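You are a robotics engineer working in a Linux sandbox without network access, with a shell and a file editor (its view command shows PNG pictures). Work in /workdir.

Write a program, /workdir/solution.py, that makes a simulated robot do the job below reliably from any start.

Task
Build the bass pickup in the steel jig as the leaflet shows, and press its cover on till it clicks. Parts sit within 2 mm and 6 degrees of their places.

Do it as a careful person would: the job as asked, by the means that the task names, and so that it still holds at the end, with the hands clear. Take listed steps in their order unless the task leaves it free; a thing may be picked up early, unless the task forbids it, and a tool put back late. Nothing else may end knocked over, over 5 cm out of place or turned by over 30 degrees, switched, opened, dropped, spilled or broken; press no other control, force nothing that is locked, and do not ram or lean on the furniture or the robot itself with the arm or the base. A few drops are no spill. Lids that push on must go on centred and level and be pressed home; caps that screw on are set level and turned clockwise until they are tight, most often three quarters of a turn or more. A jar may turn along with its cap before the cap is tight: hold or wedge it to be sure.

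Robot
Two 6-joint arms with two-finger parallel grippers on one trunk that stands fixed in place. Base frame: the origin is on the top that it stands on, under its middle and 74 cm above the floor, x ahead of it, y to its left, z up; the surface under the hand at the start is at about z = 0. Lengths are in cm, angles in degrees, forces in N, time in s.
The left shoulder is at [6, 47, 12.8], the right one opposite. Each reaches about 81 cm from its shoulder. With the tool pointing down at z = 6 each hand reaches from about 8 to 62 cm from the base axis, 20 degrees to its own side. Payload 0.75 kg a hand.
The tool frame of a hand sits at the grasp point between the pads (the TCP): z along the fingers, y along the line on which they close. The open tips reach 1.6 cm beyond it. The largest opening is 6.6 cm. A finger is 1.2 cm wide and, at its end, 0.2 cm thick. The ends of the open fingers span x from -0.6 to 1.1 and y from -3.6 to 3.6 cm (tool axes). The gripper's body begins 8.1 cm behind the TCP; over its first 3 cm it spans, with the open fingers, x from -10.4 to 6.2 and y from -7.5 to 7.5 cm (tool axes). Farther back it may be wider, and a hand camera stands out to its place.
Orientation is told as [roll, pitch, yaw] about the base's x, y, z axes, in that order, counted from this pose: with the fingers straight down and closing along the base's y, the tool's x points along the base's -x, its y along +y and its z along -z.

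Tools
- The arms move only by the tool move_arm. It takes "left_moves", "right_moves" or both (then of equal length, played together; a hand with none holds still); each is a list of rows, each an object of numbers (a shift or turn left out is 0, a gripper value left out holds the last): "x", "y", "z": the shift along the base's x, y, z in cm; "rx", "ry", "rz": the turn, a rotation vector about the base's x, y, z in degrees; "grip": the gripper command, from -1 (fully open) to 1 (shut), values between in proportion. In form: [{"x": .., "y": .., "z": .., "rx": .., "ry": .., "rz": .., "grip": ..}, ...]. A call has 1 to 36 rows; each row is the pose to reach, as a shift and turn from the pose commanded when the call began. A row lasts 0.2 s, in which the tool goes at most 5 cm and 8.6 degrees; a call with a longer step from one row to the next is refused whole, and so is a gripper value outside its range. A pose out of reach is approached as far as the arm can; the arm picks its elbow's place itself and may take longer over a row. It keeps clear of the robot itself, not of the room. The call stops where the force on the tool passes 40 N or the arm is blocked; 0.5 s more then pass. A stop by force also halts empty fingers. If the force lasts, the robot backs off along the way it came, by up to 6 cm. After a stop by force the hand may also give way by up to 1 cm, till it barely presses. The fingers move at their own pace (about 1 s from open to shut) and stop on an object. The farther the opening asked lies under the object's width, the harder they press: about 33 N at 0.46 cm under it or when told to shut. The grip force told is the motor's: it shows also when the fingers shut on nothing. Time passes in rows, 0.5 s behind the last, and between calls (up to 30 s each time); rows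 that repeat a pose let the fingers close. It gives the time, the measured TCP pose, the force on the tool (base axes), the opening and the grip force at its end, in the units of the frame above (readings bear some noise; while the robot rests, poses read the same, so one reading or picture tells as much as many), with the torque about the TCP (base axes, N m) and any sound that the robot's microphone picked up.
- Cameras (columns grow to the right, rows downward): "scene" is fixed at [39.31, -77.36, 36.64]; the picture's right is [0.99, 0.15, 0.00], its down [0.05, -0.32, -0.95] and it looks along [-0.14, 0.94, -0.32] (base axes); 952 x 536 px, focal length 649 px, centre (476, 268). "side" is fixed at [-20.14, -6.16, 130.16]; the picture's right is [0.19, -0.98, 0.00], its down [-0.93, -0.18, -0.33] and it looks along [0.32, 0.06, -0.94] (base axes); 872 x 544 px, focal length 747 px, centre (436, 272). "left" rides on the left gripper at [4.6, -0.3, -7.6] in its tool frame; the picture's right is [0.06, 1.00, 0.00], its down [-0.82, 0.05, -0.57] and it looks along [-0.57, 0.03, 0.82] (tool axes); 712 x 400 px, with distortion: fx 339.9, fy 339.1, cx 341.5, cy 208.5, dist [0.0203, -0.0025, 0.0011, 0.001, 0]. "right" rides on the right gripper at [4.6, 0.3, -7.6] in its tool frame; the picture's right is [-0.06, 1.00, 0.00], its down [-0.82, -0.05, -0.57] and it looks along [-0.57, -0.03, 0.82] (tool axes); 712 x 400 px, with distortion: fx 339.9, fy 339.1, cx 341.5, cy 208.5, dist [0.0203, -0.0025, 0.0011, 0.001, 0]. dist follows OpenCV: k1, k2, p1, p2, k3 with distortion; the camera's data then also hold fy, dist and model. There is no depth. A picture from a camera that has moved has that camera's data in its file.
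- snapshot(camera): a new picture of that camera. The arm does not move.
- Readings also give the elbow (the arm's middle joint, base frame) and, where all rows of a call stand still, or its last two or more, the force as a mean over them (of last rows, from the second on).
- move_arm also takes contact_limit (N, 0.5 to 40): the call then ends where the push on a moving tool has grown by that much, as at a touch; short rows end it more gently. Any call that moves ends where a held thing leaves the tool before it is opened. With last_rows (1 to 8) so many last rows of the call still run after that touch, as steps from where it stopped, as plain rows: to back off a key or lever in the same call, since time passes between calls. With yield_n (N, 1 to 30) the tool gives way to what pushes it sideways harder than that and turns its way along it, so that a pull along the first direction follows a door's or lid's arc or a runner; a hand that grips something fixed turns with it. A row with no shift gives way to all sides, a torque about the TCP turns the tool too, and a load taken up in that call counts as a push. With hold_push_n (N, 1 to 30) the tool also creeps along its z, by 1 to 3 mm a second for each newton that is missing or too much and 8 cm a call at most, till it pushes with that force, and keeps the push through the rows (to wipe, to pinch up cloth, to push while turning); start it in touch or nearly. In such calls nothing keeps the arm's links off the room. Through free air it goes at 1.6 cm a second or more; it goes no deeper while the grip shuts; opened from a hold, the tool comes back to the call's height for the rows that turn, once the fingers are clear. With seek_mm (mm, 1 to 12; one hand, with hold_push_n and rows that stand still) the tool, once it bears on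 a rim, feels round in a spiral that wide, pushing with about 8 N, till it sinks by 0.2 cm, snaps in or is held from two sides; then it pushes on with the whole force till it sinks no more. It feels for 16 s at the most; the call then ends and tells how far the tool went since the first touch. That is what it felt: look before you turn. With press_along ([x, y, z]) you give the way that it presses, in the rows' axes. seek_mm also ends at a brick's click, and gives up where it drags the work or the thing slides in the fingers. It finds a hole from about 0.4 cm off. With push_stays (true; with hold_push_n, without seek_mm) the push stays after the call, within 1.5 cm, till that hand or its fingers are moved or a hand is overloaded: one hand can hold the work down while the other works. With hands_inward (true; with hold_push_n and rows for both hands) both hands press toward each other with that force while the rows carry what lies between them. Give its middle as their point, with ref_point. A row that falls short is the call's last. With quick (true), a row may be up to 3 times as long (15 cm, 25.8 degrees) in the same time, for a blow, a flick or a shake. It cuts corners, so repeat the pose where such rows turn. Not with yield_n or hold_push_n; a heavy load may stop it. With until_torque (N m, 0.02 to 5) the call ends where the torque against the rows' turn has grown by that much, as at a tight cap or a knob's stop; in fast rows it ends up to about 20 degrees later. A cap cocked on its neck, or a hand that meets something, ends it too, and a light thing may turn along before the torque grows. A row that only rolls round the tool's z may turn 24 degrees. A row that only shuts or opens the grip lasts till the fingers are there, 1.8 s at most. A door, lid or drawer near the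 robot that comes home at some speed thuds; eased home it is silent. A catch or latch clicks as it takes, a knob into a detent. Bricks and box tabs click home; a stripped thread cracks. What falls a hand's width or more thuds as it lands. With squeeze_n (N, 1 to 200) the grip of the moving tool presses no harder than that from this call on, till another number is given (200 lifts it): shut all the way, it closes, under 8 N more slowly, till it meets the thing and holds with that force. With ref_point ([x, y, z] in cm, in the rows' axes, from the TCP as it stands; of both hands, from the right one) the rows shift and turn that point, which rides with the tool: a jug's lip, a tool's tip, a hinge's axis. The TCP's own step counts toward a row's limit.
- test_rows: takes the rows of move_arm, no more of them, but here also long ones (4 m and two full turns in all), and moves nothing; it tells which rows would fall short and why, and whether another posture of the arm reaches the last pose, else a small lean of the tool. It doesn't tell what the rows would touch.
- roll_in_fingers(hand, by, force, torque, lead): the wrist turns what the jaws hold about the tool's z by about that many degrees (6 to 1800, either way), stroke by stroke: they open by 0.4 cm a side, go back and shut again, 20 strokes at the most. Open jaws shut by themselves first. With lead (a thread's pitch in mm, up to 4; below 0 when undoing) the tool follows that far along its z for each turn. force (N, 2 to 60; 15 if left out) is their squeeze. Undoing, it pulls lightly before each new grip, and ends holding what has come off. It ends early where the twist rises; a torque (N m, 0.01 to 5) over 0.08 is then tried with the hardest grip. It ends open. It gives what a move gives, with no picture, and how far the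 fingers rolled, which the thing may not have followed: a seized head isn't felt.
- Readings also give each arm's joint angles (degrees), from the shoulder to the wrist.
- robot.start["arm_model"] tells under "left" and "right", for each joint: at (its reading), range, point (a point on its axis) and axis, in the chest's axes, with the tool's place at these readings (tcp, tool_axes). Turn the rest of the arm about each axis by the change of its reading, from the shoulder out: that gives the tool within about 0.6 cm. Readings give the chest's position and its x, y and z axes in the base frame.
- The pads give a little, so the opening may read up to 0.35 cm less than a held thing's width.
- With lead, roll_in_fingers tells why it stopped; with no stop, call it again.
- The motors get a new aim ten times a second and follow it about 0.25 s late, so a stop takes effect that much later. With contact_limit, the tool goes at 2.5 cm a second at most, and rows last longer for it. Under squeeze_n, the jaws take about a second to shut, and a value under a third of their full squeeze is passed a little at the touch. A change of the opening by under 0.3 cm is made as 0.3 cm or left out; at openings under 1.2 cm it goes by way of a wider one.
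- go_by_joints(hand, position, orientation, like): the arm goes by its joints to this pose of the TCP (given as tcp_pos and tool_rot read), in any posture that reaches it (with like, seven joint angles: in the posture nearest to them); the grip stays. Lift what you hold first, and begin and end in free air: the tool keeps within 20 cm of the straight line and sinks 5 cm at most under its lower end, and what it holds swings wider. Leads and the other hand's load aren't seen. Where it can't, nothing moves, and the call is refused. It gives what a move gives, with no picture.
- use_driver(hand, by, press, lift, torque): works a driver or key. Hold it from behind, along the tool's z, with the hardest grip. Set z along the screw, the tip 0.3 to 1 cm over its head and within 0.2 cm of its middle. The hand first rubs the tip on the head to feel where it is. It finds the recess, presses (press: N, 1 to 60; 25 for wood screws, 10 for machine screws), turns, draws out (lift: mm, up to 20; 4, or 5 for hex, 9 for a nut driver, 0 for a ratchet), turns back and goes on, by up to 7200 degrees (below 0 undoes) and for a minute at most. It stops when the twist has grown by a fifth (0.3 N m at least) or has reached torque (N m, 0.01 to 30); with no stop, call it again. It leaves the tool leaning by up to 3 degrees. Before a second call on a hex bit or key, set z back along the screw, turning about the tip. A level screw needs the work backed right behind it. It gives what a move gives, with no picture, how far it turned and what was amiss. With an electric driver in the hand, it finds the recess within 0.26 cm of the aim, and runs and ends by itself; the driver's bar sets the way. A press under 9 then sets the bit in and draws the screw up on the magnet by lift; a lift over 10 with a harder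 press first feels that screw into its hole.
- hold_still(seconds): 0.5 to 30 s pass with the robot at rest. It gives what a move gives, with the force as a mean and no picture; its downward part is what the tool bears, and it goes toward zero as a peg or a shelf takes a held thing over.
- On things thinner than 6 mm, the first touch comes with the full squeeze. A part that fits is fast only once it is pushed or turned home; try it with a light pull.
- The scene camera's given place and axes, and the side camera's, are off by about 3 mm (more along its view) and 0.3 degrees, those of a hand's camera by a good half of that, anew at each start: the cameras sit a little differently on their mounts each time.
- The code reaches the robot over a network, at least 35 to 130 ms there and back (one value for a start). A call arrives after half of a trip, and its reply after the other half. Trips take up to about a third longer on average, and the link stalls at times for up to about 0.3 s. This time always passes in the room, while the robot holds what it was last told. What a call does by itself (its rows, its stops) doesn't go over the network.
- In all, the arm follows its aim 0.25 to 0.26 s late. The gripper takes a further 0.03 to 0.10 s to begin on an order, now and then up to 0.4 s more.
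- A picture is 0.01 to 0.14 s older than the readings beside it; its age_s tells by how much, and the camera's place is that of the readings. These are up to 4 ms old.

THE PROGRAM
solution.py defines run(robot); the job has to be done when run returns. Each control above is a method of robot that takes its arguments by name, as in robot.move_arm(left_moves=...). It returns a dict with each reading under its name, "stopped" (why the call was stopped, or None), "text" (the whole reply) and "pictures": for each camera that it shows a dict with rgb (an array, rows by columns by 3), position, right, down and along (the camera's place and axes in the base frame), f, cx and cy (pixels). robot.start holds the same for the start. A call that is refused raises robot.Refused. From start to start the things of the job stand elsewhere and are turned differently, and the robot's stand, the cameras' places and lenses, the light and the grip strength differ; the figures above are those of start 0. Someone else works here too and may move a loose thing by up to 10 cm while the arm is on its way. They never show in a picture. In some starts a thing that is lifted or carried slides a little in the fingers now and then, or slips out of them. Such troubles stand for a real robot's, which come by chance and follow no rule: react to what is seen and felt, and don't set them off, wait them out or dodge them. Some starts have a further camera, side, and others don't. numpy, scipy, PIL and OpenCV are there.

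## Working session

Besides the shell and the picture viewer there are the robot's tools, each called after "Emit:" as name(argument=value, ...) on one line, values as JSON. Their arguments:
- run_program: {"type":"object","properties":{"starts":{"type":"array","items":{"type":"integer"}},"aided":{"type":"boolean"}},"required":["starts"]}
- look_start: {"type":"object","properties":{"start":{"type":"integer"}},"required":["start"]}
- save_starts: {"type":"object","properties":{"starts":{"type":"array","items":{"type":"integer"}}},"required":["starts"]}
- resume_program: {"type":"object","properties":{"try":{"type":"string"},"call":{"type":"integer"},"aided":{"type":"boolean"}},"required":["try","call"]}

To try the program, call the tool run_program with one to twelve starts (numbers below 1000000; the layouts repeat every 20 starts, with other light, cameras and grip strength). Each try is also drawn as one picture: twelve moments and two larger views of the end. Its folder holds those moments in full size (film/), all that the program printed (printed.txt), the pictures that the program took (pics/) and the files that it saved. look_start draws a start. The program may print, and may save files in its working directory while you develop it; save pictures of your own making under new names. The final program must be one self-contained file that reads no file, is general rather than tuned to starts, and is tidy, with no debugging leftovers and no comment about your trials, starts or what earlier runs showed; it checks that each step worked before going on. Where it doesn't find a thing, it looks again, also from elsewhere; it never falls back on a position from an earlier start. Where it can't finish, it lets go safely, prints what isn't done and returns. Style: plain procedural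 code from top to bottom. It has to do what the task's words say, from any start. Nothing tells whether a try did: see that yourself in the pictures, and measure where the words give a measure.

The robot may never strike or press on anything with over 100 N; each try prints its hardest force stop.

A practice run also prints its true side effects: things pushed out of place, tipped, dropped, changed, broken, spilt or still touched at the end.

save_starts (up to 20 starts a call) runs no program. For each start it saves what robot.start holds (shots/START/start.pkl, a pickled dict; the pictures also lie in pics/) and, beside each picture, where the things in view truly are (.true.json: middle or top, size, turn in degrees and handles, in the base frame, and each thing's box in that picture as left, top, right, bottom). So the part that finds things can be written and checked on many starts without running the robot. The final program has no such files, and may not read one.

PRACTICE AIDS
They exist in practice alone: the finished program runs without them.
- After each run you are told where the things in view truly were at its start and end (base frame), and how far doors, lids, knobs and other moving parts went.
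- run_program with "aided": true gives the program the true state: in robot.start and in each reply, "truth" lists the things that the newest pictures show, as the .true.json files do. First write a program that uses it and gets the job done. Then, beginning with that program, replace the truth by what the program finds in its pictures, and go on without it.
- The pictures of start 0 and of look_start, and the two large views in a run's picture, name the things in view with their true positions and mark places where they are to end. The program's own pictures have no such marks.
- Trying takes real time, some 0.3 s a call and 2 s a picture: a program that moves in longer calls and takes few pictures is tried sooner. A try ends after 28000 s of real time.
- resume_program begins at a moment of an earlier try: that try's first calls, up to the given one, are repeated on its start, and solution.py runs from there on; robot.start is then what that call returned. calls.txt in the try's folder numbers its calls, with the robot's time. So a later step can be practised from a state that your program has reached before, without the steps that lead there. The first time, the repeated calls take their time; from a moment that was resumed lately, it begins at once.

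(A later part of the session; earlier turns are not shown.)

```bash
cd /workdir; sed -n 860,1280p prog.py
```

```text
            clean = fullness > 0.84 if known else fullness > 0.925 and (glints or kind == "pole")
            if clean and 0.3 < narrow < 0.57 and shortest < wide < longest:
                yaw = 0 if kind == "pole" else np.degrees(np.arctan2(axes[1, 1], axes[0, 1]))
                found.append((kind, {"pose": to_camera @ shift(*points.mean(0), base) @ turn(2, yaw), "share": fullness,
                                     "count": len(rows), "knowledge": np.diag([30.0, 30, 30, 100, 100, 20]) ** 2}))
    return found


def middle_of(thing):
    return (thing["pose"] @ [0, 0, SIZE[thing["kind"]][2] / 2, 1])[:3]


def covers(thing, point, margin):
    """Whether a point lies over a thing's outline."""
    local = invert(thing["pose"]) @ [*point[:2], middle_of(thing)[2], 1]
    return np.all(abs(local[:2]) < np.array(SIZE[thing["kind"]][:2]) / 2 + margin)


def forget(thing):
    state["things"] = [other for other in state["things"] if other is not thing]


def part_of(kind):
    """The kind of part, whichever way up it is."""
    return kind.split()[-1]


def loose(kind):
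    return [thing for thing in state["things"] if part_of(thing["kind"]) == part_of(kind)]


def update(thing, pose, spread):
    """Merges a new measurement into what is known of a thing, or starts afresh if the two disagree."""
    if pose[:3, 0] @ thing["pose"][:3, 0] < 0:
        flip = np.diag([-1.0, -1, 1] * 2)
        pose, spread = pose @ HALF_TURN, flip @ spread @ flip
    change = to_twist(invert(thing["pose"]) @ pose)
    weight = np.linalg.inv(thing["spread"] + spread)
    gain = thing["spread"] @ weight
    if change @ weight @ change < 30:
        pose = thing["pose"] @ from_twist(gain @ change)
        spread = (np.eye(6) - gain) @ thing["spread"] + np.diag([0.04] * 3 + [0.004] * 3) ** 2
    thing.update(pose=pose, spread=spread)
    for twin in loose(thing["kind"]):
        if twin is not thing and covers(thing, middle_of(twin), 0.1):
            forget(twin)


def missing(kind):
    return NEEDED[kind] - sum(built == kind for built, _ in state["built"])


def over_jig(point, margin):
    return covers({"kind": "jig", "pose": jig_pose()}, point, margin)


def is_sought(kind):
    """Whether to look for this kind of part. A coil is taken to stand on its edge only if one is lacking."""
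    return missing("coil") > len(loose(kind)) if kind == "upright coil" else missing(kind)


def could_be_loose(thing):
    """Whether a find rests on the table or a board, off the jig, and is not just a patch on a longer part."""
    kind, middle = thing["kind"], middle_of(thing)
    longer = [other for other in state["things"]
              if part_of(other["kind"]) != part_of(kind) and SIZE[other["kind"]][0] > SIZE[kind][0]]
    return (-0.8 < middle[2] - SIZE[kind][2] / 2 < ground(middle, 3) + 1.6 and on_table(*middle[:2])
            and not over_jig(middle, 0.2) and not any(covers(other, middle, 0) for other in longer))


def note_find(view, kind, match, skip):
    """Adds a part that shows in a view to the list of things, or merges it with the one that is known there."""
    new = {"kind": kind, "pose": camera_pose(view) @ match["pose"], "spread": spread_of(kind, match),
           "merit": merit(match)}
    if not could_be_loose(new):
        return
    old = next((thing for thing in loose(kind) if covers(thing, middle_of(new), 0.6)), None)
    if old is None or (old is not skip and old["kind"] != kind):
        forget(old)
        state["things"].append(new)
    elif old is not skip and new["merit"] > 0.8 * old["merit"]:
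        update(old, new["pose"], new["spread"])
        old["merit"] = max(old["merit"], new["merit"])


def notice(views, skip=None):
    """Notes the loose parts that show in some views, but leaves what is known of one thing alone."""
    for sought in (*NEEDED, "upright coil"):
        for view in views if is_sought(sought) else ():
            finds = spot_poles(view) if sought == "pole" else [(sought, match) for match in spot_parts(view, sought)]
            for kind, match in finds:
                note_find(view, kind, match, skip)


def map_table(views):
    """Finds the two boards and the foot of the leaflet that leans behind the jig."""
    square = np.ones((5, 5), np.uint8)
    bright = [np.maximum(top_view(view, "steel", 0), top_view(view, "pale", 0)) > 0.5 for view in views]
    paper = sum(cv2.morphologyEx(plane.astype(np.uint8), cv2.MORPH_OPEN, square) for plane in bright) > 0
    paper[MAP_X < state["jig"][0] + 8] = False
    rows = np.flatnonzero(paper[:, abs(MAP_Y - state["jig"][1]) < 9].sum(1) * CELL > 8)
    if len(rows):
        edge = MAP_Y[paper[rows[0]:rows[0] + 8].any(0) & (abs(MAP_Y - state["jig"][1]) < 32)]
        state["leaflet"] = MAP_X[rows[0]] - CELL, edge.min() - 0.5, edge.max() + 0.5
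    planes = np.array([top_view(view, "wood", BOARD) for view in views])
    wood = ((planes > 0.5).sum(0) > 0.4 * (planes != 0).sum(0)) & (MAP_X < state["leaflet"][0])[:, None]
    wood = cv2.morphologyEx(cv2.morphologyEx(wood.astype(np.uint8), cv2.MORPH_OPEN, square), cv2.MORPH_CLOSE, square)
    state["boards"] = []
    for side in (1, -1):
        rows, columns = np.nonzero(wood * ((MAP_Y - state["jig"][1]) * side > 0))
        if len(rows) * CELL ** 2 > 50:
            middle, size, yaw = cv2.minAreaRect(np.c_[MAP_X[rows], MAP_Y[columns]].astype(np.float32))
            state["boards"].append((shift(*middle) @ turn(2, yaw), np.array(size) / 2 + CELL / 2))


def weight_of(match, length, angle):
    spread = np.linalg.inv(match["knowledge"]) + np.diag([length] * 3 + [angle] * 3) ** 2
    return np.linalg.cholesky(np.linalg.inv(spread)).T


def sight_fingers(views):
    """Measures how the camera sits on the hand, from the fingers' outline against the brightest of some views."""
    hand, image = views[0]["hand"], np.max([view["image"] for view in views], 0)
    view = dict(views[0], image=image, free=np.ones_like(views[0]["free"]))
    match = max((fit(view, finger_model(view["opening"]), guess @ invert(arms[hand]["mount"]),
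                     [0.3, 0.3, 0.4, 0.005, 0.005, 0.005], reaches=(14, 10, 6, 4, 3, 2, 2))
                 for guess in shift(*grid([-0.3, 0, 0.3], [-0.25, 0, 0.25]))), key=merit)
    if match["share"] > 0.75:
        arms[hand]["finger sightings"] = [(match["pose"], weight_of(match, 0.012, 0.01))]
        arms[hand]["errors"][14:] = to_twist(invert(match["pose"] @ arms[hand]["mount"]))


def sight_jig(view):
    """Looks for the empty jig in a view and, if it shows, improves the calibration with it."""
    for match in sorted(spot_parts(view, "jig"), key=merit)[-1:]:
        pose = camera_pose(view) @ match["pose"]
        if abs(pose[2, 3]) > 3 or tilt(pose) > 12:
            return False
        if "jig" not in state:
            state["jig"] = np.array([pose[0, 3], pose[1, 3], heading(pose) % 180])
        if np.linalg.norm(pose[:2, 3] - state["jig"][:2]) > 7:
            return False
        if pose[:3, 0] @ jig_pose()[:3, 0] < 0:
            match = fit(view, MODELS["jig"], match["pose"] @ HALF_TURN, [1, 1, 1, 0.2, 0.2, 0.2], reaches=(2, 2))
        arms[view["hand"]]["jig sightings"].append((view["q"], match["pose"], weight_of(match, 0.03, 0.002)))
        calibrate()
        return True
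    return False


# ---------------------------------------------------------------- planning

GRIP_DEPTH = {"plate": 0.45, "bar": 0.36, "coil": 0.4, "upright coil": 0.8, "upturned coil": 0.8, "pole": 0.55,
              "lying pole": 0.72, "cover": 0.9}
# The places along a part at which it may be pinched, with the cost of each.
GRIP_SPOTS = {"plate": {-4.0: 0, 4.0: 0.5}, "bar": {0.0: 0, -0.8: 0.8, 0.8: 0.8},
              "coil": {-1.0: 0, 0.5: 0.2, -2.5: 0.5, 2.5: 0.9}, "upright coil": {0.0: 0, -2.0: 0.3, 2.0: 0.3},
              "upturned coil": {3.5: 0, 0.0: 0.1, -2.0: 0.3}, "pole": {0.0: 0},
              "lying pole": {0.0: 0, -0.3: 0.2, 0.3: 0.2, -0.55: 0.5, 0.55: 0.5},
              "cover": {-3.2: 0, -1.0: 1.0, 1.0: 1.2, 3.2: 1.2}}
GAP_TO_TAKE, GAP_TO_LET_GO = 1.1, 0.5
# A part that has to be raised on its end is taken at this spot, with the hand leaning far over.
RAISING_SPOT, RAISING_PITCH = {"lying pole": 0.0, "upturned coil": 3.5}, 36
PITCHES = {"pole": [*range(-32, 33, 8), 36, 40], **dict.fromkeys(RAISING_SPOT, [-24, -12, 0, 12, 24, RAISING_PITCH])}
DETOUR = 4
POCKET_FLOOR = 1.75


def work_pose():
    """The frame of the work: the jig's, but for how the base plate sits in the play of its pocket."""
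    return jig_pose() @ state["offset"]


def seat_of(kind, number):
    """Where a part belongs, in the frame of the work."""
    x, y, z = {"plate": (0, 0, 0), "bar": (0, ROWS[number % 2], FLOOR), "coil": (0, ROWS[number % 2], LEDGE + 0.1),
               "pole": (HOLES[number % 4], ROWS[number // 4], LEDGE), "cover": (0, 0, 0.25)}[kind]
    return shift(x, y, POCKET_FLOOR + z)


def gripper_points(opening):
    """Points on the fingers, and on the rest of the gripper, in the tool frame."""
    up, across, outer, side = grid([0, 0.4, 0.8, 1.3, 2, 3, 4.5], [0, 0.5, 1], [0, 1], [1, -1])
    fingers = np.c_[(1 - across) * (TIP_BACK[0] - 0.42 * up) + across * (TIP_FRONT[0] + 0.2 * up),
                    side * (opening / 2 + outer * (0.22 + 0.42 * up)), 1.6 - up]
    corners = ((2.9, opening / 2 + 3.2, -4), (-2.5, opening / 2 + 3.2, -4), (3, 7.5, -8.1), (-4.3, 7.5, -8.1),
               (-7, 5, -8.6), (-10.5, 4, -9.1), (-11.4, 4, -11.8), (5.3, 2.5, -7.4), (6.2, 2.5, -8.7),
               (4, 3, -23), (-4, 3, -23))
    return fingers, np.array([(x, y, z) for x, half, z in corners for y in np.linspace(-half, half, int(half) + 1)])


def obstacles(skip=None):
    """Everything on the table but one thing, as poses with boxes."""
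    boxes = [(pose, block(0, 0, *half - 0.25, -1, BOARD)) for pose, half in state["boards"]]
    if "jig" in state:
        boxes.append((jig_pose(), block(0, 0, 7.2, 4.5, -1, 2)))
    posed = [(thing["kind"], thing["pose"]) for thing in state["things"] if thing is not skip]
    for kind, pose in posed + [(kind, work_pose() @ seat_of(kind, number)) for kind, number in state["built"]]:
        boxes += [(pose, box) for box in MODELS[kind]["blocks"]]
    return boxes


def before_leaflet(points):
    return (state["leaflet"][0] + LEAFLET_LEAN * points[..., 2] - points[..., 0]) / np.hypot(1, LEAFLET_LEAN)


def room_at(points, skip=None, reach=2):
    """How far points are from the things on the table, as far as that is within reach."""
    beside = np.maximum(state["leaflet"][1] - points[..., 1], points[..., 1] - state["leaflet"][2])
    room = np.minimum(np.maximum(before_leaflet(points), beside) - 0.5, np.hypot(points[..., 0], points[..., 1]) - 5.5)
    low, high = points.reshape(-1, 3).min(0), points.reshape(-1, 3).max(0)
    for pose, box in obstacles(skip):
        corners = apply(pose, block_corners(np.array(box)))
        if np.all(corners.min(0) < high + reach) and np.all(corners.max(0) > low - reach):
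            local = apply(invert(pose), points)
            room = np.minimum(room, np.maximum(box[:3] - local, local - box[3:]).max(-1))
    return room


def room_around(tools, opening, skip=None):
    """How much free room the gripper has at each of some poses."""
    fingers, rest = gripper_points(opening)
    points = apply(tools, np.vstack([fingers, rest]))
    room = np.minimum(points[..., 2], room_at(points, skip))
    return np.minimum(room[..., :len(fingers)].min(-1), room[..., len(fingers):].min(-1) - 0.7)


def room_at_foot(hand, q, opening):
    """How far the gripper stays from the zone round its arm's foot that the robot keeps clear."""
    room, folded = np.full(len(q), np.inf), q[:, 2] > 132
    points = apply(forward(hand, q[folded]), np.vstack(gripper_points(opening)))
    radius, height = np.hypot(points[..., 0] - 6, points[..., 1] - 47 * SIDE[hand]), points[..., 2]
    room[folded] = np.minimum(np.maximum(radius - 10.8, height - 8.4), np.maximum(radius - 4.3, height - 15)).min(-1)
    return room


def posture_cost(hand, tools, opening=WIDEST):
    """Grows as the arm nears its limits at a pose or just above it, and is endless beyond them."""
    cost = 0
    for lift in (0, 2.5):
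        q = joints_for(hand, shift(z=lift) @ tools)
        room = (np.minimum(q - JOINT_LOW, JOINT_HIGH - q) / [2.5, 8, 28, 20, 8, 10])
        at_foot = (room_at_foot(hand, q * (room.min(-1, keepdims=True) > 0), opening) + 0.3) / 2.2
        strain = (np.clip(1 - np.c_[room, at_foot], 0, 1) ** 2) @ [1, 1, 1, 1, 1, 1, 4]
        cost = cost + np.where((room.min(-1) > 0) & (at_foot > 0), strain, np.inf)
        for refused in arms[hand]["refused"]:
            cost = cost + 3 * np.exp(-np.square((q - refused) / [8, 10, 10, 20, 12, 30]).sum(-1))
    return cost


def crowding_cost(room):
    return np.where(room > 0.06, np.clip(1 - room / 0.7, 0, 1) ** 2 * 2, np.inf)


def spins(kind):
    return np.arange(0, 360, 15 if kind == "pole" else 180)


def grasp_pose(kind, spin, spot, pitch, roll):
    """The tool's pose in the frame of the part that it pinches."""
    height = (SIZE[kind][2] - GRIP_DEPTH[kind]
              + 0.35 * (abs(np.sin(np.radians(pitch))) - SIZE[kind][1] * abs(np.sin(np.radians(roll)))))
    return turn(2, spin) @ shift(spot, 0, height) @ turn(0, roll) @ turn(1, pitch) @ TOOL_DOWN @ shift(*-PINCH)


def plan_placing(hand, kind, grasp, seat, skip=None):
    """The cost of the best way to bring a held part to its seat, and the turn of the part about the seat for it."""
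    spin, lean = grid(spins(kind), [0] if kind == "pole" else [0, 2.5, 5])
    level = shift(*-seat[:3, 3]) @ seat
    turns = invert(level) @ turn(1, lean) @ level @ turn(2, spin)
    tools = seat @ turns @ grasp
    room = room_around(shift(z=0.7) @ tools, SIZE[kind][1] + GAP_TO_LET_GO, skip)
    cost = posture_cost(hand, tools) + 0.3 * crowding_cost(room) + (lean / 3.5) ** 2
    if kind == "pole":
        cost += 0.4 * (tools[:, :3, 1] @ seat[:3, 0]) ** 2
    return cost.min(), turns[cost.argmin()]


def ways_to_hold(kind, seat, skip=None):
    """For each hand, spot and pitch: the cost of holding a part so, and that of bringing it to its seat so."""
    ways = {}
    for hand in SIDE:
        for spot, cost in GRIP_SPOTS[kind].items():
            for pitch in PITCHES.get(kind, range(-32, 33, 8)):
                holding = cost + ((pitch - (8 if kind == "pole" else 2)) / 26) ** 2
                if kind in NEEDED:
                    placing = plan_placing(hand, kind, grasp_pose(kind, 0, spot, pitch, 0), seat, skip)[0]
                    ways[hand, spot, pitch] = holding, placing
                elif pitch != RAISING_PITCH or spot == RAISING_SPOT[kind]:
                    ways[hand, spot, pitch] = -1.5 if pitch == RAISING_PITCH else holding, 0
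    return ways


def plan_grasp(thing, seat, keep=None):
    """The best hand, grasp and opening for taking a thing. A kept plan is left only for a much better one.

    A grasp that does not get the part to its seat costs the detour of putting it down and taking it anew.
    """
    kind, plans = thing["kind"], []
    ways = ways_to_hold(kind, seat, thing)
    detour = min(placing for _, placing in ways.values()) + DETOUR
    openings = np.minimum(SIZE[kind][1] + np.array([GAP_TO_TAKE, 0.6, 0]), WIDEST)
    for hand in SIDE:
        options = np.array([(*way[1:], holding + min(placing, detour))
                            for way, (holding, placing) in ways.items() if way[0] == hand])
        spin, option, roll = grid(spins(kind), range(len(options)), [0] if "pole" in kind else range(-20, 21, 5))
        spot, pitch, cost = options[option].T
        grasps = grasp_pose(kind, spin, spot, pitch, roll)
        tools = thing["pose"] @ grasps
        wide, narrow, shut = (room_around(tools, opening, thing) for opening in openings)
        crowding = np.array([crowding_cost(np.minimum(wide, shut)), crowding_cost(np.minimum(narrow, shut)) + 1.5])
        cost = (cost + (roll / 6.5) ** 2 + crowding.min(0) + posture_cost(hand, tools, openings[0])
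                + 0.4 * (hand != state["working"]) + 0.5 * (tools[:, 1, 3] * SIDE[hand] < -20))
        if keep and keep[0] == hand:
            cost -= 0.8 * np.exp(-(np.linalg.norm(to_twist(invert(keep[1]) @ tools)[:, 3:], axis=1) / 0.25) ** 2)
        best = cost.argmin()
        plans.append((cost[best], hand, grasps[best], openings[crowding[:, best].argmin()]))
    cost, *plan = min(plans, key=lambda plan: plan[0])
    if not np.isfinite(cost):
        raise Trouble("neither hand can take the %s where it lies" % kind)
    return plan


def holding_cost(kind, hand, tools):
    """The cost of having a hand at each of some poses by a part on the table."""
    cost = np.where(tools[:, 1, 3] * SIDE[hand] > -18, posture_cost(hand, tools), np.inf)
    near = np.isfinite(cost)
    if near.any():
        cost[near] += crowding_cost(room_around(shift(z=0.3) @ tools[near], SIZE[kind][1] + GAP_TO_TAKE) - 0.3)
    return cost


def clear_place(hand, kind, grasp, later=None):
    """The best pose on the bare table for a held part, if it is to be taken again with a later hand and grasp.

    That grasp has to work even if the part turns a little as it is let go. Places that were tried are shunned.
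    """
    x, y, yaw = grid(np.arange(9, 50, 2.0), np.arange(-40, 44, 2.0), np.arange(0, 360, 30))
    poses, here = shift(x, y) @ turn(2, yaw), tool_now(hand)
    underside = np.stack(grid(np.linspace(-0.5, 0.5, 7), [-0.5, 0, 0.5], [0]), 1) * SIZE[kind]
    room = room_at(apply(poses, underside), reach=99).min(-1)
    cost = np.clip(1 - room / 4, 0, 1) + np.hypot(x - here[0, 3], y - here[1, 3]) / 30
    cost += sum(0.8 * (np.hypot(x - place[0], y - place[1]) < 3) for place in state["tried"])
    poses, cost = (values[on_table(x, y) & (room > 1.3)] for values in (poses, cost))
    cost += holding_cost(kind, hand, poses @ grasp)
    poses, cost = (values[np.isfinite(cost)] for values in (poses, cost))
    if not len(cost):
        raise Trouble("there is no room to put the %s down" % kind)
    if later:
        taking = [holding_cost(kind, later[0], poses @ spin @ later[1]) for spin in turn(2, [-6, 6, 174, 186])]
        cost += np.minimum(np.maximum(*taking[:2]), np.maximum(*taking[2:])).clip(0, 12)
    return poses[cost.argmin()]


def raised(tools, points):
    """The poses lifted until the gripper and its load pass over the table's things and clear of the leaflet."""
    tops = [apply(pose, block_corners(np.array(box)))[:, 2].max() for pose, box in obstacles()]
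    points = apply(tools, points)
    lift = np.maximum(max(tops + [3.4]) + 1 - points[..., 2],
                      (1.2 - before_leaflet(points)) * np.hypot(1, LEAFLET_LEAN) / LEAFLET_LEAN)
    return shift(z=np.clip(lift.max(-1), 0, 22)) @ tools


def within_limits(q):
    return np.clip(q, JOINT_LOW, JOINT_HIGH)


def steps_up(low, high):
    """The poses on the way from a low pose up to a high one."""
    rise = (high - low)[:3, 3]
    return [shift(*rise * share) @ low for share in (0.15, 0.5, 0.85) if rise[2] > 0.5]


def route(hand, goal, opening=None, load=None):
    """The joint readings that lift the tool, take it across and lower it to a pose."""
    points = np.vstack(gripper_points(max(opening or 0, read_opening(hand))) + (() if load is None else (load,)))
    start = tool_now(hand)
    ends = within_limits(joints_for(hand, raised(np.array([start, goal]), points)))
    length = np.linalg.norm(to_twist(invert(start) @ goal)[:3])
    count = int(max(length / 3.8, abs(ends[1] - ends[0]).max() / 6)) + 2
    across = raised(tool_pose(hand, np.linspace(*ends, count + 1)), points)
    poses = [*steps_up(start, across[0]), *across, *steps_up(goal, across[-1])[::-1], goal]
    return within_limits(joints_for(hand, np.array(poses)))


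def travel(hand, goal, opening=None, load=None):
    follow(hand, route(hand, goal, opening, load), opening, learn=0.3)


def viewpoint(x, y, z, pitch, yaw=0):
    return shift(x, y, z) @ turn(2, yaw) @ turn(1, pitch) @ TOOL_DOWN


def park(hand):
    travel(hand, viewpoint(20, 41 * SIDE[hand], 22, 20))


def take_turn(hand):
    """Makes room for one hand by parking the other."""
    if state["working"] != hand:
        park(state["working"])
    state["working"] = hand


# ---------------------------------------------------------------- looking around

LANES = {"left": (36, 23, 10), "right": (-30, -18, -6)}


def sweep(hand, rows, aside=0):
    """Takes pictures of one side of the table from some rows of viewpoints."""
    take_turn(hand)
    views, lanes = [], LANES[hand]
    for x in rows:
        for y in lanes:
            travel(hand, viewpoint(x, y + aside * SIDE[hand], 20, 30 if x < 20 else 25), WIDEST)
            views.append(look(hand))
        lanes = lanes[::-1]
    return views
```

```bash
cd /workdir; sed -n 1280,1660p prog.py
```

```text
def looking_at(x, y, z, distance, pitch, yaw):
    """The tool's pose at which its camera has a point at some distance, just over the fingertips in its picture."""
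    return viewpoint(x, y, z, pitch, yaw) @ shift(0.34 * distance - 4.6, 0, 7.6 - 0.94 * distance)


def study_jig(hand):
    """Looks at the jig from several sides, which tells the errors of this arm."""
    take_turn(hand)
    pitch, swing, x, y = grid([-20, -5, 10, 25], [0, -20, 20], [-2, 0, 2], [-3, 0, 3])
    for yaw, distance, liked in ((0, 21, 25), (90, 17, 10), (130, 20, -5), (-90, 17, -5), (-45, 19, 10)):
        tools = looking_at(state["jig"][0] + x, state["jig"][1] + y, 2, distance, pitch, yaw * SIDE[hand] + swing)
        cost = (posture_cost(hand, tools) + ((pitch - liked) / 25) ** 2 + (swing / 30) ** 2 + (np.hypot(x, y) / 4) ** 2
                + np.where(room_around(tools, WIDEST) > 2.5, 0, np.inf))
        if np.isfinite(cost.min()):
            travel(hand, tools[cost.argmin()], WIDEST)
            sight_jig(look(hand))
    if len(arms[hand]["jig sightings"]) < 2 or not arms[hand]["finger sightings"]:
        raise Trouble("the %s camera cannot make out the jig and its own fingers" % hand)


def survey():
    """Finds the jig, calibrates both arms on it and maps the table."""
    for hand in SIDE:
        first = make_view(hand, state["robot"].start["pictures"][hand])
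        park(hand)
        sight_fingers([first, look(hand)])
    views = []
    for aside in (0, -6):
        for hand in SIDE:
            views += sweep(hand, (14 - aside, 30), aside)
            sight_fingers(views[-6:])
            for view in views[-6:]:
                sight_jig(view)
        if "jig" in state:
            break
    else:
        raise Trouble("the jig is nowhere to be seen")
    map_table(views)
    for hand in ("right", "left"):
        take_turn(hand)
        if state["leaflet"][0] > 44:
            views += sweep(hand, (min(state["leaflet"][0] - 8, 46),))
        study_jig(hand)
    map_table(views)
    notice(views)


def look_at(x, y, height, liked=25):
    """Looks down on a place with the tool's pitch near a liked one, at first sight from nearly over it."""
    pitch, yaw, back, aside = grid([25, 10, -5], [0, -35, 35], [0, -4, -8, 4], [0, -4, 4])
    tools = shift(x + back, y + aside) @ turn(2, yaw) @ viewpoint(-0.45 * (25 - pitch) - 2, 0, height, pitch)
    cost = (((liked - pitch) / 25) ** 2 + (yaw / 70) ** 2 + (back / 5) ** 2 + (aside / 5) ** 2
            + np.where(room_around(tools, WIDEST) > 2, 0, np.inf))
    costs = {hand: cost + posture_cost(hand, tools) + 1.5 * (hand != state["working"])
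             + np.where(tools[:, 1, 3] * SIDE[hand] > -22, 0, np.inf) for hand in SIDE}
    hand = min(costs, key=lambda hand: costs[hand].min())
    if not np.isfinite(costs[hand].min()):
        return []
    take_turn(hand)
    travel(hand, tools[costs[hand].argmin()], WIDEST)
    return [look(hand)]


def look_about(point):
    """Looks for things that have come to lie near a place."""
    notice([view for aside in (-6, 6) for view in look_at(point[0], point[1] + aside, 16)])


def search(kind, attempt):
    """Looks over the table again, from new places, until another part of this kind shows."""
    known, side = len(loose(kind)), -1 if kind in ("pole", "cover") else 1
    rows = np.arange(12 + 4 * (attempt % 3), min(state["leaflet"][0] + 3, 56), 12)
    for lane in (1, 2, 3, 0, -1, -2, -3):
        for x in rows:
            notice(look_at(x, state["jig"][1] + side * (11 * lane + 4 * (attempt % 3 - 1)), 15))
            if len(loose(kind)) > known:
                return
        rows = rows[::-1]


# ---------------------------------------------------------------- taking and putting down

def outline(kind, pose):
    return apply(pose, block_corners(np.array(block(0, 0, SIZE[kind][0] / 2, SIZE[kind][1] / 2, 0, SIZE[kind][2]))))


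def held_outline():
    """The corners of the held part in the tool frame."""
    _, kind, grasp = state["held"]
    return outline(kind, invert(grasp))


def holds(hand, kind):
    return -0.45 < read_opening(hand) - SIZE[kind][1] < 0.3


def turned_about(pose, pivot, axis, angles):
    return pose @ shift(*pivot) @ turn(axis, np.array(angles)) @ shift(*-np.array(pivot))


def ring_light(view, pose, rings):
    """The brightness along some circles (height, radius) round a pose's axis, wherever all of them show."""
    pixels = project(view, apply(pose, np.array([edge_circle(0, 0, *ring, 24)[:, :3] for ring in rings])))
    light = cv2.remap(view["image"], pixels.astype(np.float32), None, cv2.INTER_LINEAR).mean(2)
    return light[:, is_free(view, pixels).all(0)]


def shows_underside(view, pose):
    """Whether a coil lies upside down. Its pole holes are chamfered on its top, its pin holes on its underside."""
    top, chamfers = (0, 0, 1.3), []
    pose = max((fit(view, MODELS["upturned coil"], guess, [0.2, 0.2, 0.3, 0.1, 0.1, 0.05], top, (4, 3, 2, 2))
                for guess in turned_about(pose, top, 0, (0, -10, 10))), key=merit)["pose"]
    for holes, radius in ((HOLES, 0.56), (PINS, 0.26)):
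        rings = [(1.3, radius), (1.3, radius + 0.12)]
        rim, face = np.log(np.hstack([ring_light(view, pose @ shift(x), rings) for x in holes]) + 10)
        chamfers.append(abs(rim - face).sum() / (len(rim) + 1))
    return chamfers[0] < 0.52 * chamfers[1]


def find_near(view, kind, expected):
    """The fit of a part close to an expected pose in the camera's frame, or None."""
    if "pole" in kind:
        spotted = spot_poles(view, (camera_pose(view) @ expected)[2, 3])
        return next((match for seen, match in spotted
                     if seen == kind and np.linalg.norm((match["pose"] - expected)[:3, 3]) < 1.6), None)
    top, lean, flat_coil = (0, 0, SIZE[kind][2]), 0.02 if kind == "bar" else 0.1, SIZE[kind] == SIZE["coil"]
    poses = turned_about(expected, top, 0, (0, -15, 15, -30, 30) if flat_coil else (0,))
    match = locate(view, MODELS[kind], poses, [0.5, 0.5, 0.35, lean, lean, 0.08],
                   int(300 / expected[2, 3]), 2 * len(poses), top)
    on_edge = flat_coil and colour_shares(view, kind, match["pose"], "copper")[0] > 0.1
    return match if is_borne_out(match, kind, 0.55, 0.3) and not on_edge else None


def see_again(view, thing):
    """Finds a loose thing again in a close view. Returns how far it is from where it was taken to be."""
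    kind, camera, before = thing["kind"], camera_pose(view), middle_of(thing)
    match = find_near(view, kind, invert(camera) @ thing["pose"])
    if match is None:
        return np.inf
    if kind == "coil" and shows_underside(view, match["pose"]):
        thing["kind"] = "upturned coil"
        return see_again(view, thing)
    update(thing, camera @ match["pose"], spread_of(kind, match))
    return np.linalg.norm(middle_of(thing) - before)


def rest_on_level(thing):
    """A rounded part's height is hard to see, but it rests either on the table or on a board."""
    height, spread = thing["pose"][2, 3], thing["spread"]
    if thing["kind"] in ROUNDED and height < BOARD + 0.6:
        gain = spread[:3, 2] / (spread[2, 2] + 0.1 ** 2)
        thing["pose"] = thing["pose"] @ shift(*gain * ((BOARD if height > BOARD / 2 else 0) - height))


def approach(thing, seat):
    """Goes to a thing and looks at it from closer and closer. Returns the hand, grasp and opening for it."""
    kept, sure = None, False
    for _ in range(7):
        hand, grasp, opening = plan_grasp(thing, seat, kept)
        tool = thing["pose"] @ grasp
        near = kept and kept[0] == hand and np.linalg.norm(to_twist(invert(kept[1]) @ tool) * [1, 1, 1, 5, 5, 5]) < 2.5
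        if near and sure:
            return hand, grasp, opening
        cramped = room_at_foot(hand, joints_for(hand, tool[None]), WIDEST)[0] < 1
        if near:
            glide(hand, thing["pose"] @ shift(z=1.8) @ grasp, opening if cramped else max(opening, 3.4))
        else:
            take_turn(hand)
            if cramped:
                set_opening(hand, opening)
            travel(hand, shift(z=6) @ tool, opening if cramped else WIDEST)
        view = look(hand)
        change = see_again(view, thing)
        if change > 2:
            break
        if near:
            rest_on_level(thing)
        else:
            notice([view], skip=thing)
        kept, sure = (hand, tool), near and change < 0.4
    forget(thing)
    arms[hand]["refused"].append(read_joints(hand))
    look_for_lost(part_of(thing["kind"]), middle_of(thing))
    raise Trouble("the %s is not where it was" % thing["kind"])


def pick_up(thing, seat):
    """Takes a thing. What is held is noted as the hand, the kind of part and the tool's pose in its frame."""
    hand, grasp, opening = approach(thing, seat)
    kind = thing["kind"]
    set_opening(hand, opening, 2)
    glide(hand, thing["pose"] @ shift(z=0.7) @ grasp)
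    dip(hand, thing["pose"] @ grasp)
    settle(hand, thing["pose"] @ grasp, PINCH, 0.12, 0.12, 3)
    reached = turn(2, np.degrees(np.arctan2(grasp[0, 1], grasp[1, 1]))) @ invert(thing["pose"]) @ tool_now(hand)
    spot, _, height = apply(reached, [PINCH])[0]
    forget(thing)
    state["held"] = hand, kind, viewpoint(spot, 0, height, np.degrees(np.arcsin(reached[2, 0]))) @ shift(*-PINCH)
    set_opening(hand, 0)
    if not holds(hand, kind):
        raise Trouble("the fingers missed the %s" % kind)


def let_go(gap):
    hand, kind, _ = state.pop("held")
    set_opening(hand, min(max(SIZE[kind][1], read_opening(hand)) + gap, WIDEST))
    tool = tool_now(hand)
    glide(hand, tool @ shift(z=-3.5) if kind == "upright coil" else shift(z=3.5) @ tool)


def put_down(later=None):
    """Sets what is held on a clear patch of the table, where it can be taken with a later hand and grasp."""
    hand, kind, grasp = state["held"]
    grasp = shift(z=max(0.15 - apply(grasp, gripper_points(SIZE[kind][1])[0])[:, 2].min(), 0)) @ grasp
    place = clear_place(hand, kind, grasp, later)
    state["tried"].append(place[:2, 3])
    travel(hand, shift(z=1.2) @ place @ grasp, load=held_outline())
    glide(hand, shift(z=-0.05) @ place @ grasp, pace=0.35)
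    settle(hand, place @ grasp, invert(grasp)[:3, 3], 0.3, 0.12)
    if not holds(hand, kind):
        raise Trouble("the %s slipped out of the fingers" % kind)
    let_go(0.8)
    state["things"].append({"kind": kind, "pose": place, "spread": np.diag([0.4, 0.4, 0.1, 0.02, 0.02, 0.1]) ** 2,
                            "merit": 1})


def set_right():
    """Puts down a part that was taken the wrong way up, so that it comes to rest the right way up.

    A pole is stood on its end. A coil is set down at a slant, on an edge or an end, and falls flat.
    If the hand could not lean far enough to raise the part, it is laid where the hand can.
    """
    hand, kind, grasp = state["held"]
    if kind in RAISING_SPOT and tilt(grasp @ TOOL_DOWN) < RAISING_PITCH - 6:
        return put_down((hand, grasp_pose(kind, 0, RAISING_SPOT[kind], RAISING_PITCH, 0)))
    righting = {"lying pole": shift(z=0.9) @ turn(1, -90) @ shift(z=-0.475),
                "upright coil": shift(y=-1.1) @ turn(0, -45) @ shift(y=-0.65),
                "upturned coil": shift(x=4.5) @ turn(1, -112) @ shift(4.5, 0, -1.3)}
    state["held"] = hand, kind, righting[kind] @ grasp
    put_down()
    state["things"][-1]["kind"] = part_of(kind)


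def choose(kind, seat):
    """The surest loose part of this kind that a hand can take, if any. One that lies on the jig has to go first."""
    things = [thing for thing in loose(kind) if "astray" in thing] or loose(kind)
    for thing in sorted(things, key=lambda thing: (thing["kind"] != kind, -thing["merit"])):
        try:
            plan_grasp(thing, seat)
            return thing
        except Trouble as trouble:
            print(trouble)
            for other in state["things"]:
                if kind not in other["kind"] and np.linalg.norm(middle_of(other) - middle_of(thing)) < 6:
                    forget(other)
    return None


# ---------------------------------------------------------------- seeing the work

PLAY = shift(*grid([-0.12, 0, 0.12], [-0.12, 0, 0.12]))


def moved_model(shape, pose):
    edges = shape["edges"]
    corners = [apply(pose, block_corners(box)) for box in shape["blocks"]]
    return model([np.c_[apply(pose, edges[:, :3]), edges[:, 3:6] @ pose[:3, :3].T, edges[:, 6:]]],
                 [[*points.min(0), *points.max(0)] for points in corners])


def work_model(names):
    """The edges of the jig or of built parts in the frame of the work, hidden by all that stands there."""
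    shapes = {step: moved_model(MODELS[step[0]], seat_of(*step)) for step in state["built"]}
    shapes["jig"] = moved_model(MODELS["jig"], invert(state["offset"]))
    edges = np.vstack([shapes[name]["edges"] for name in names])
    return model([edges[edges[:, 2] > 1.95]], np.vstack([shape["blocks"] for shape in shapes.values()]), PLAY)


def is_clear(match):
    return match["count"] > 20 and match["share"] > 0.5


def note_offset(change, share=1.0):
    """Notes that the base plate sits a little differently in the jig than was thought."""
    pose = state["offset"] @ from_twist(to_twist(change) * share)
    state["offset"] = shift(*np.clip(pose[:2, 3], -0.17, 0.17)) @ turn(2, np.clip(heading(pose), -2, 2))


def see_work(view, kind, seat, held=None):
    """The work's pose in the camera's frame, going by the part that bears a seat. The seat's own part is left out."""
    expected, built = invert(camera_pose(view)) @ work_pose(), state["built"]
    view = without(view, [outline(kind, expected @ seat if held is None else held)], 5)
    shape, doubt = work_model(["jig"] + built), np.array([0.2, 0.2, 0.1, 0.006, 0.006, 0.01])
    whole = track(view, shape, [expected], doubt, 14)
    if not is_clear(whole):
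        whole = max(whole, locate(view, shape, [expected], 3 * doubt, 44), key=merit)
    if whole["share"] < 0.35 or whole["count"] < 15 or np.linalg.norm((whole["pose"] - expected)[:3, 3]) > 1:
        raise Trouble("the work in the jig cannot be made out")
    if not built:
        return whole["pose"]
    shape, doubt = work_model(built), [0.1, 0.1, 0.02, 0.002, 0.002, 0.012]
    parts = unslipped(view, shape, fit(view, shape, whole["pose"], doubt, reaches=(3, 2, 2)), doubt)
    if not is_clear(parts):
        return whole["pose"]
    jig = fit(view, work_model(["jig"]), whole["pose"], doubt)
    if is_clear(jig):
        note_offset(invert(jig["pose"]) @ parts["pose"], 0.5)
    bearers = [("coil", int(seat[1, 3] < 0))] if kind == "pole" else [step for step in built if step[0] != "bar"]
    bearer = fit(view, work_model(bearers), parts["pose"], [0.04, 0.04, 0.01, 0.001, 0.001, 0.006], reaches=(3, 2, 2))
    return (bearer if is_clear(bearer) else parts)["pose"]


def screened(view, kind, seat):
    """The view with its camera's pose in the frame of the work, and with the blocks there that hide edges."""
    return dict(view, screen=(invert(see_work(view, kind, seat)), work_model(["jig"])["blocks"]))


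def see_seated(view, kind, seat):
    """The pose of a part at or near its seat, in the seat's frame, or None if it does not show there."""
    view, top = screened(view, kind, seat), (0, 0, SIZE[kind][2])
    expected = invert(view["screen"][0]) @ seat
    level = fit(view, MODELS[kind], expected, [0.08, 0.08, 0.03, 0.005, 0.005, 0.015], top)
    match = track(view, MODELS[kind], [expected], [0.3, 0.3, 0.3, 0.06, 0.06, 0.06], 20, top)
    if merit(level) > 0.9 * merit(match):
        match = level
    return invert(expected) @ match["pose"] if match["share"] > 0.55 else None


def see_astray(views, kind, seats):
    """The pose in the work's frame of a part on the jig that is not yet built in, fitted to several views at once."""
    cameras, top = [view["screen"][0] for view in views], (0, 0, SIZE[kind][2])
    guesses = seats + [camera @ shift(*step * unit(match["pose"][:3, 3])) @ match["pose"]
                       for view, camera in zip(views, cameras) for level in (1, 2.5)
                       for match in spot_parts(view, kind, level) for step in np.arange(-1.5, 1.6, 0.5)]
    built = [apply(seat_of(*step), [top]) for step in state["built"] if step[0] == kind]
    others = [(view, invert(camera) @ cameras[0]) for view, camera in zip(views, cameras)][1:]
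    doubt = [0.4, 0.4, 0.4, 0.15, 0.15, 0.1]
    fits = [fit(views[0], MODELS[kind], invert(cameras[0]) @ guess, doubt, top, others=others)
            for guess in guesses if over_jig((work_pose() @ guess)[:3, 3], 2.5)]
    for match in sorted(fits, key=lambda match: -merit(match)):
        pose = cameras[0] @ match["pose"]
        coloured = [colour_shares(view, kind, invert(camera) @ pose)[0] for view, camera in zip(views, cameras)]
        if is_borne_out(match, kind, 0.6, 0.28 * len(views)) and np.median(coloured) > 0.6 \
                and all(np.linalg.norm(apply(pose, [top]) - other) > 0.8 for other in built):
            return pose
    return None


def sits_well(kind, error):
    """Whether every end of a part is close to where it belongs."""
    ends = np.array([[x, y, 2] for x, y in ((1, 0), (-1, 0), (0, 1), (0, -1))]) * SIZE[kind] / 2
    miss = apply(error, ends) - ends
    sideways, upward = {"coil": (0.3, 0.42), "cover": (0.3, 0.55)}.get(kind, (0.2, 0.22))
    return abs(miss[:, :2]).max() < sideways and miss[:, 2].max() < upward


def holds_pole(view, seat):
    """Whether a hole in a coil shows the end of a pole with a dark gap all round it. None if it is hidden."""
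    rings = [(1.8, 0.12), (1.8, 0.28), (1.4, 0.85)] + [(1.7, radius) for radius in np.arange(0.4, 0.7, 0.04)]
    light = ring_light(view, see_work(view, "pole", seat) @ seat, rings)
    if light.shape[1] < 17:
        return None
    end, coil, gap = np.percentile(light[:2], 30), np.median(light[2]), np.sort(light[3:].min(0))[-2]
    return bool(end > 0.85 * coil and gap < max(1.2 * coil, (coil + end) / 2))


def note_built(kind, number, error):
    if kind == "plate":
        note_offset(error)
    state["built"].append((kind, number))


def follow_jig(view):
    """Notes the jig's new place if a view shows that it has been pushed aside."""
    x, y, yaw = grid([0, -3, 3], [0, -3, 3], [0, -5, 5, -10, 10, -16, 16])
    guesses = invert(camera_pose(view)) @ work_pose() @ shift(x, y) @ turn(2, yaw)
    match = track(view, work_model(["jig"]), guesses, [1, 1, 0.2, 0.01, 0.01, 0.1], 36)
    pose = camera_pose(view) @ match["pose"] @ invert(state["offset"])
    if is_borne_out(match, "jig", 0.6, 0.5) and np.linalg.norm((pose - jig_pose())[:2] * [5, 5, 0, 1]) > 0.5:
        state["jig"] = np.array([*pose[:2, 3], heading(pose)])
```

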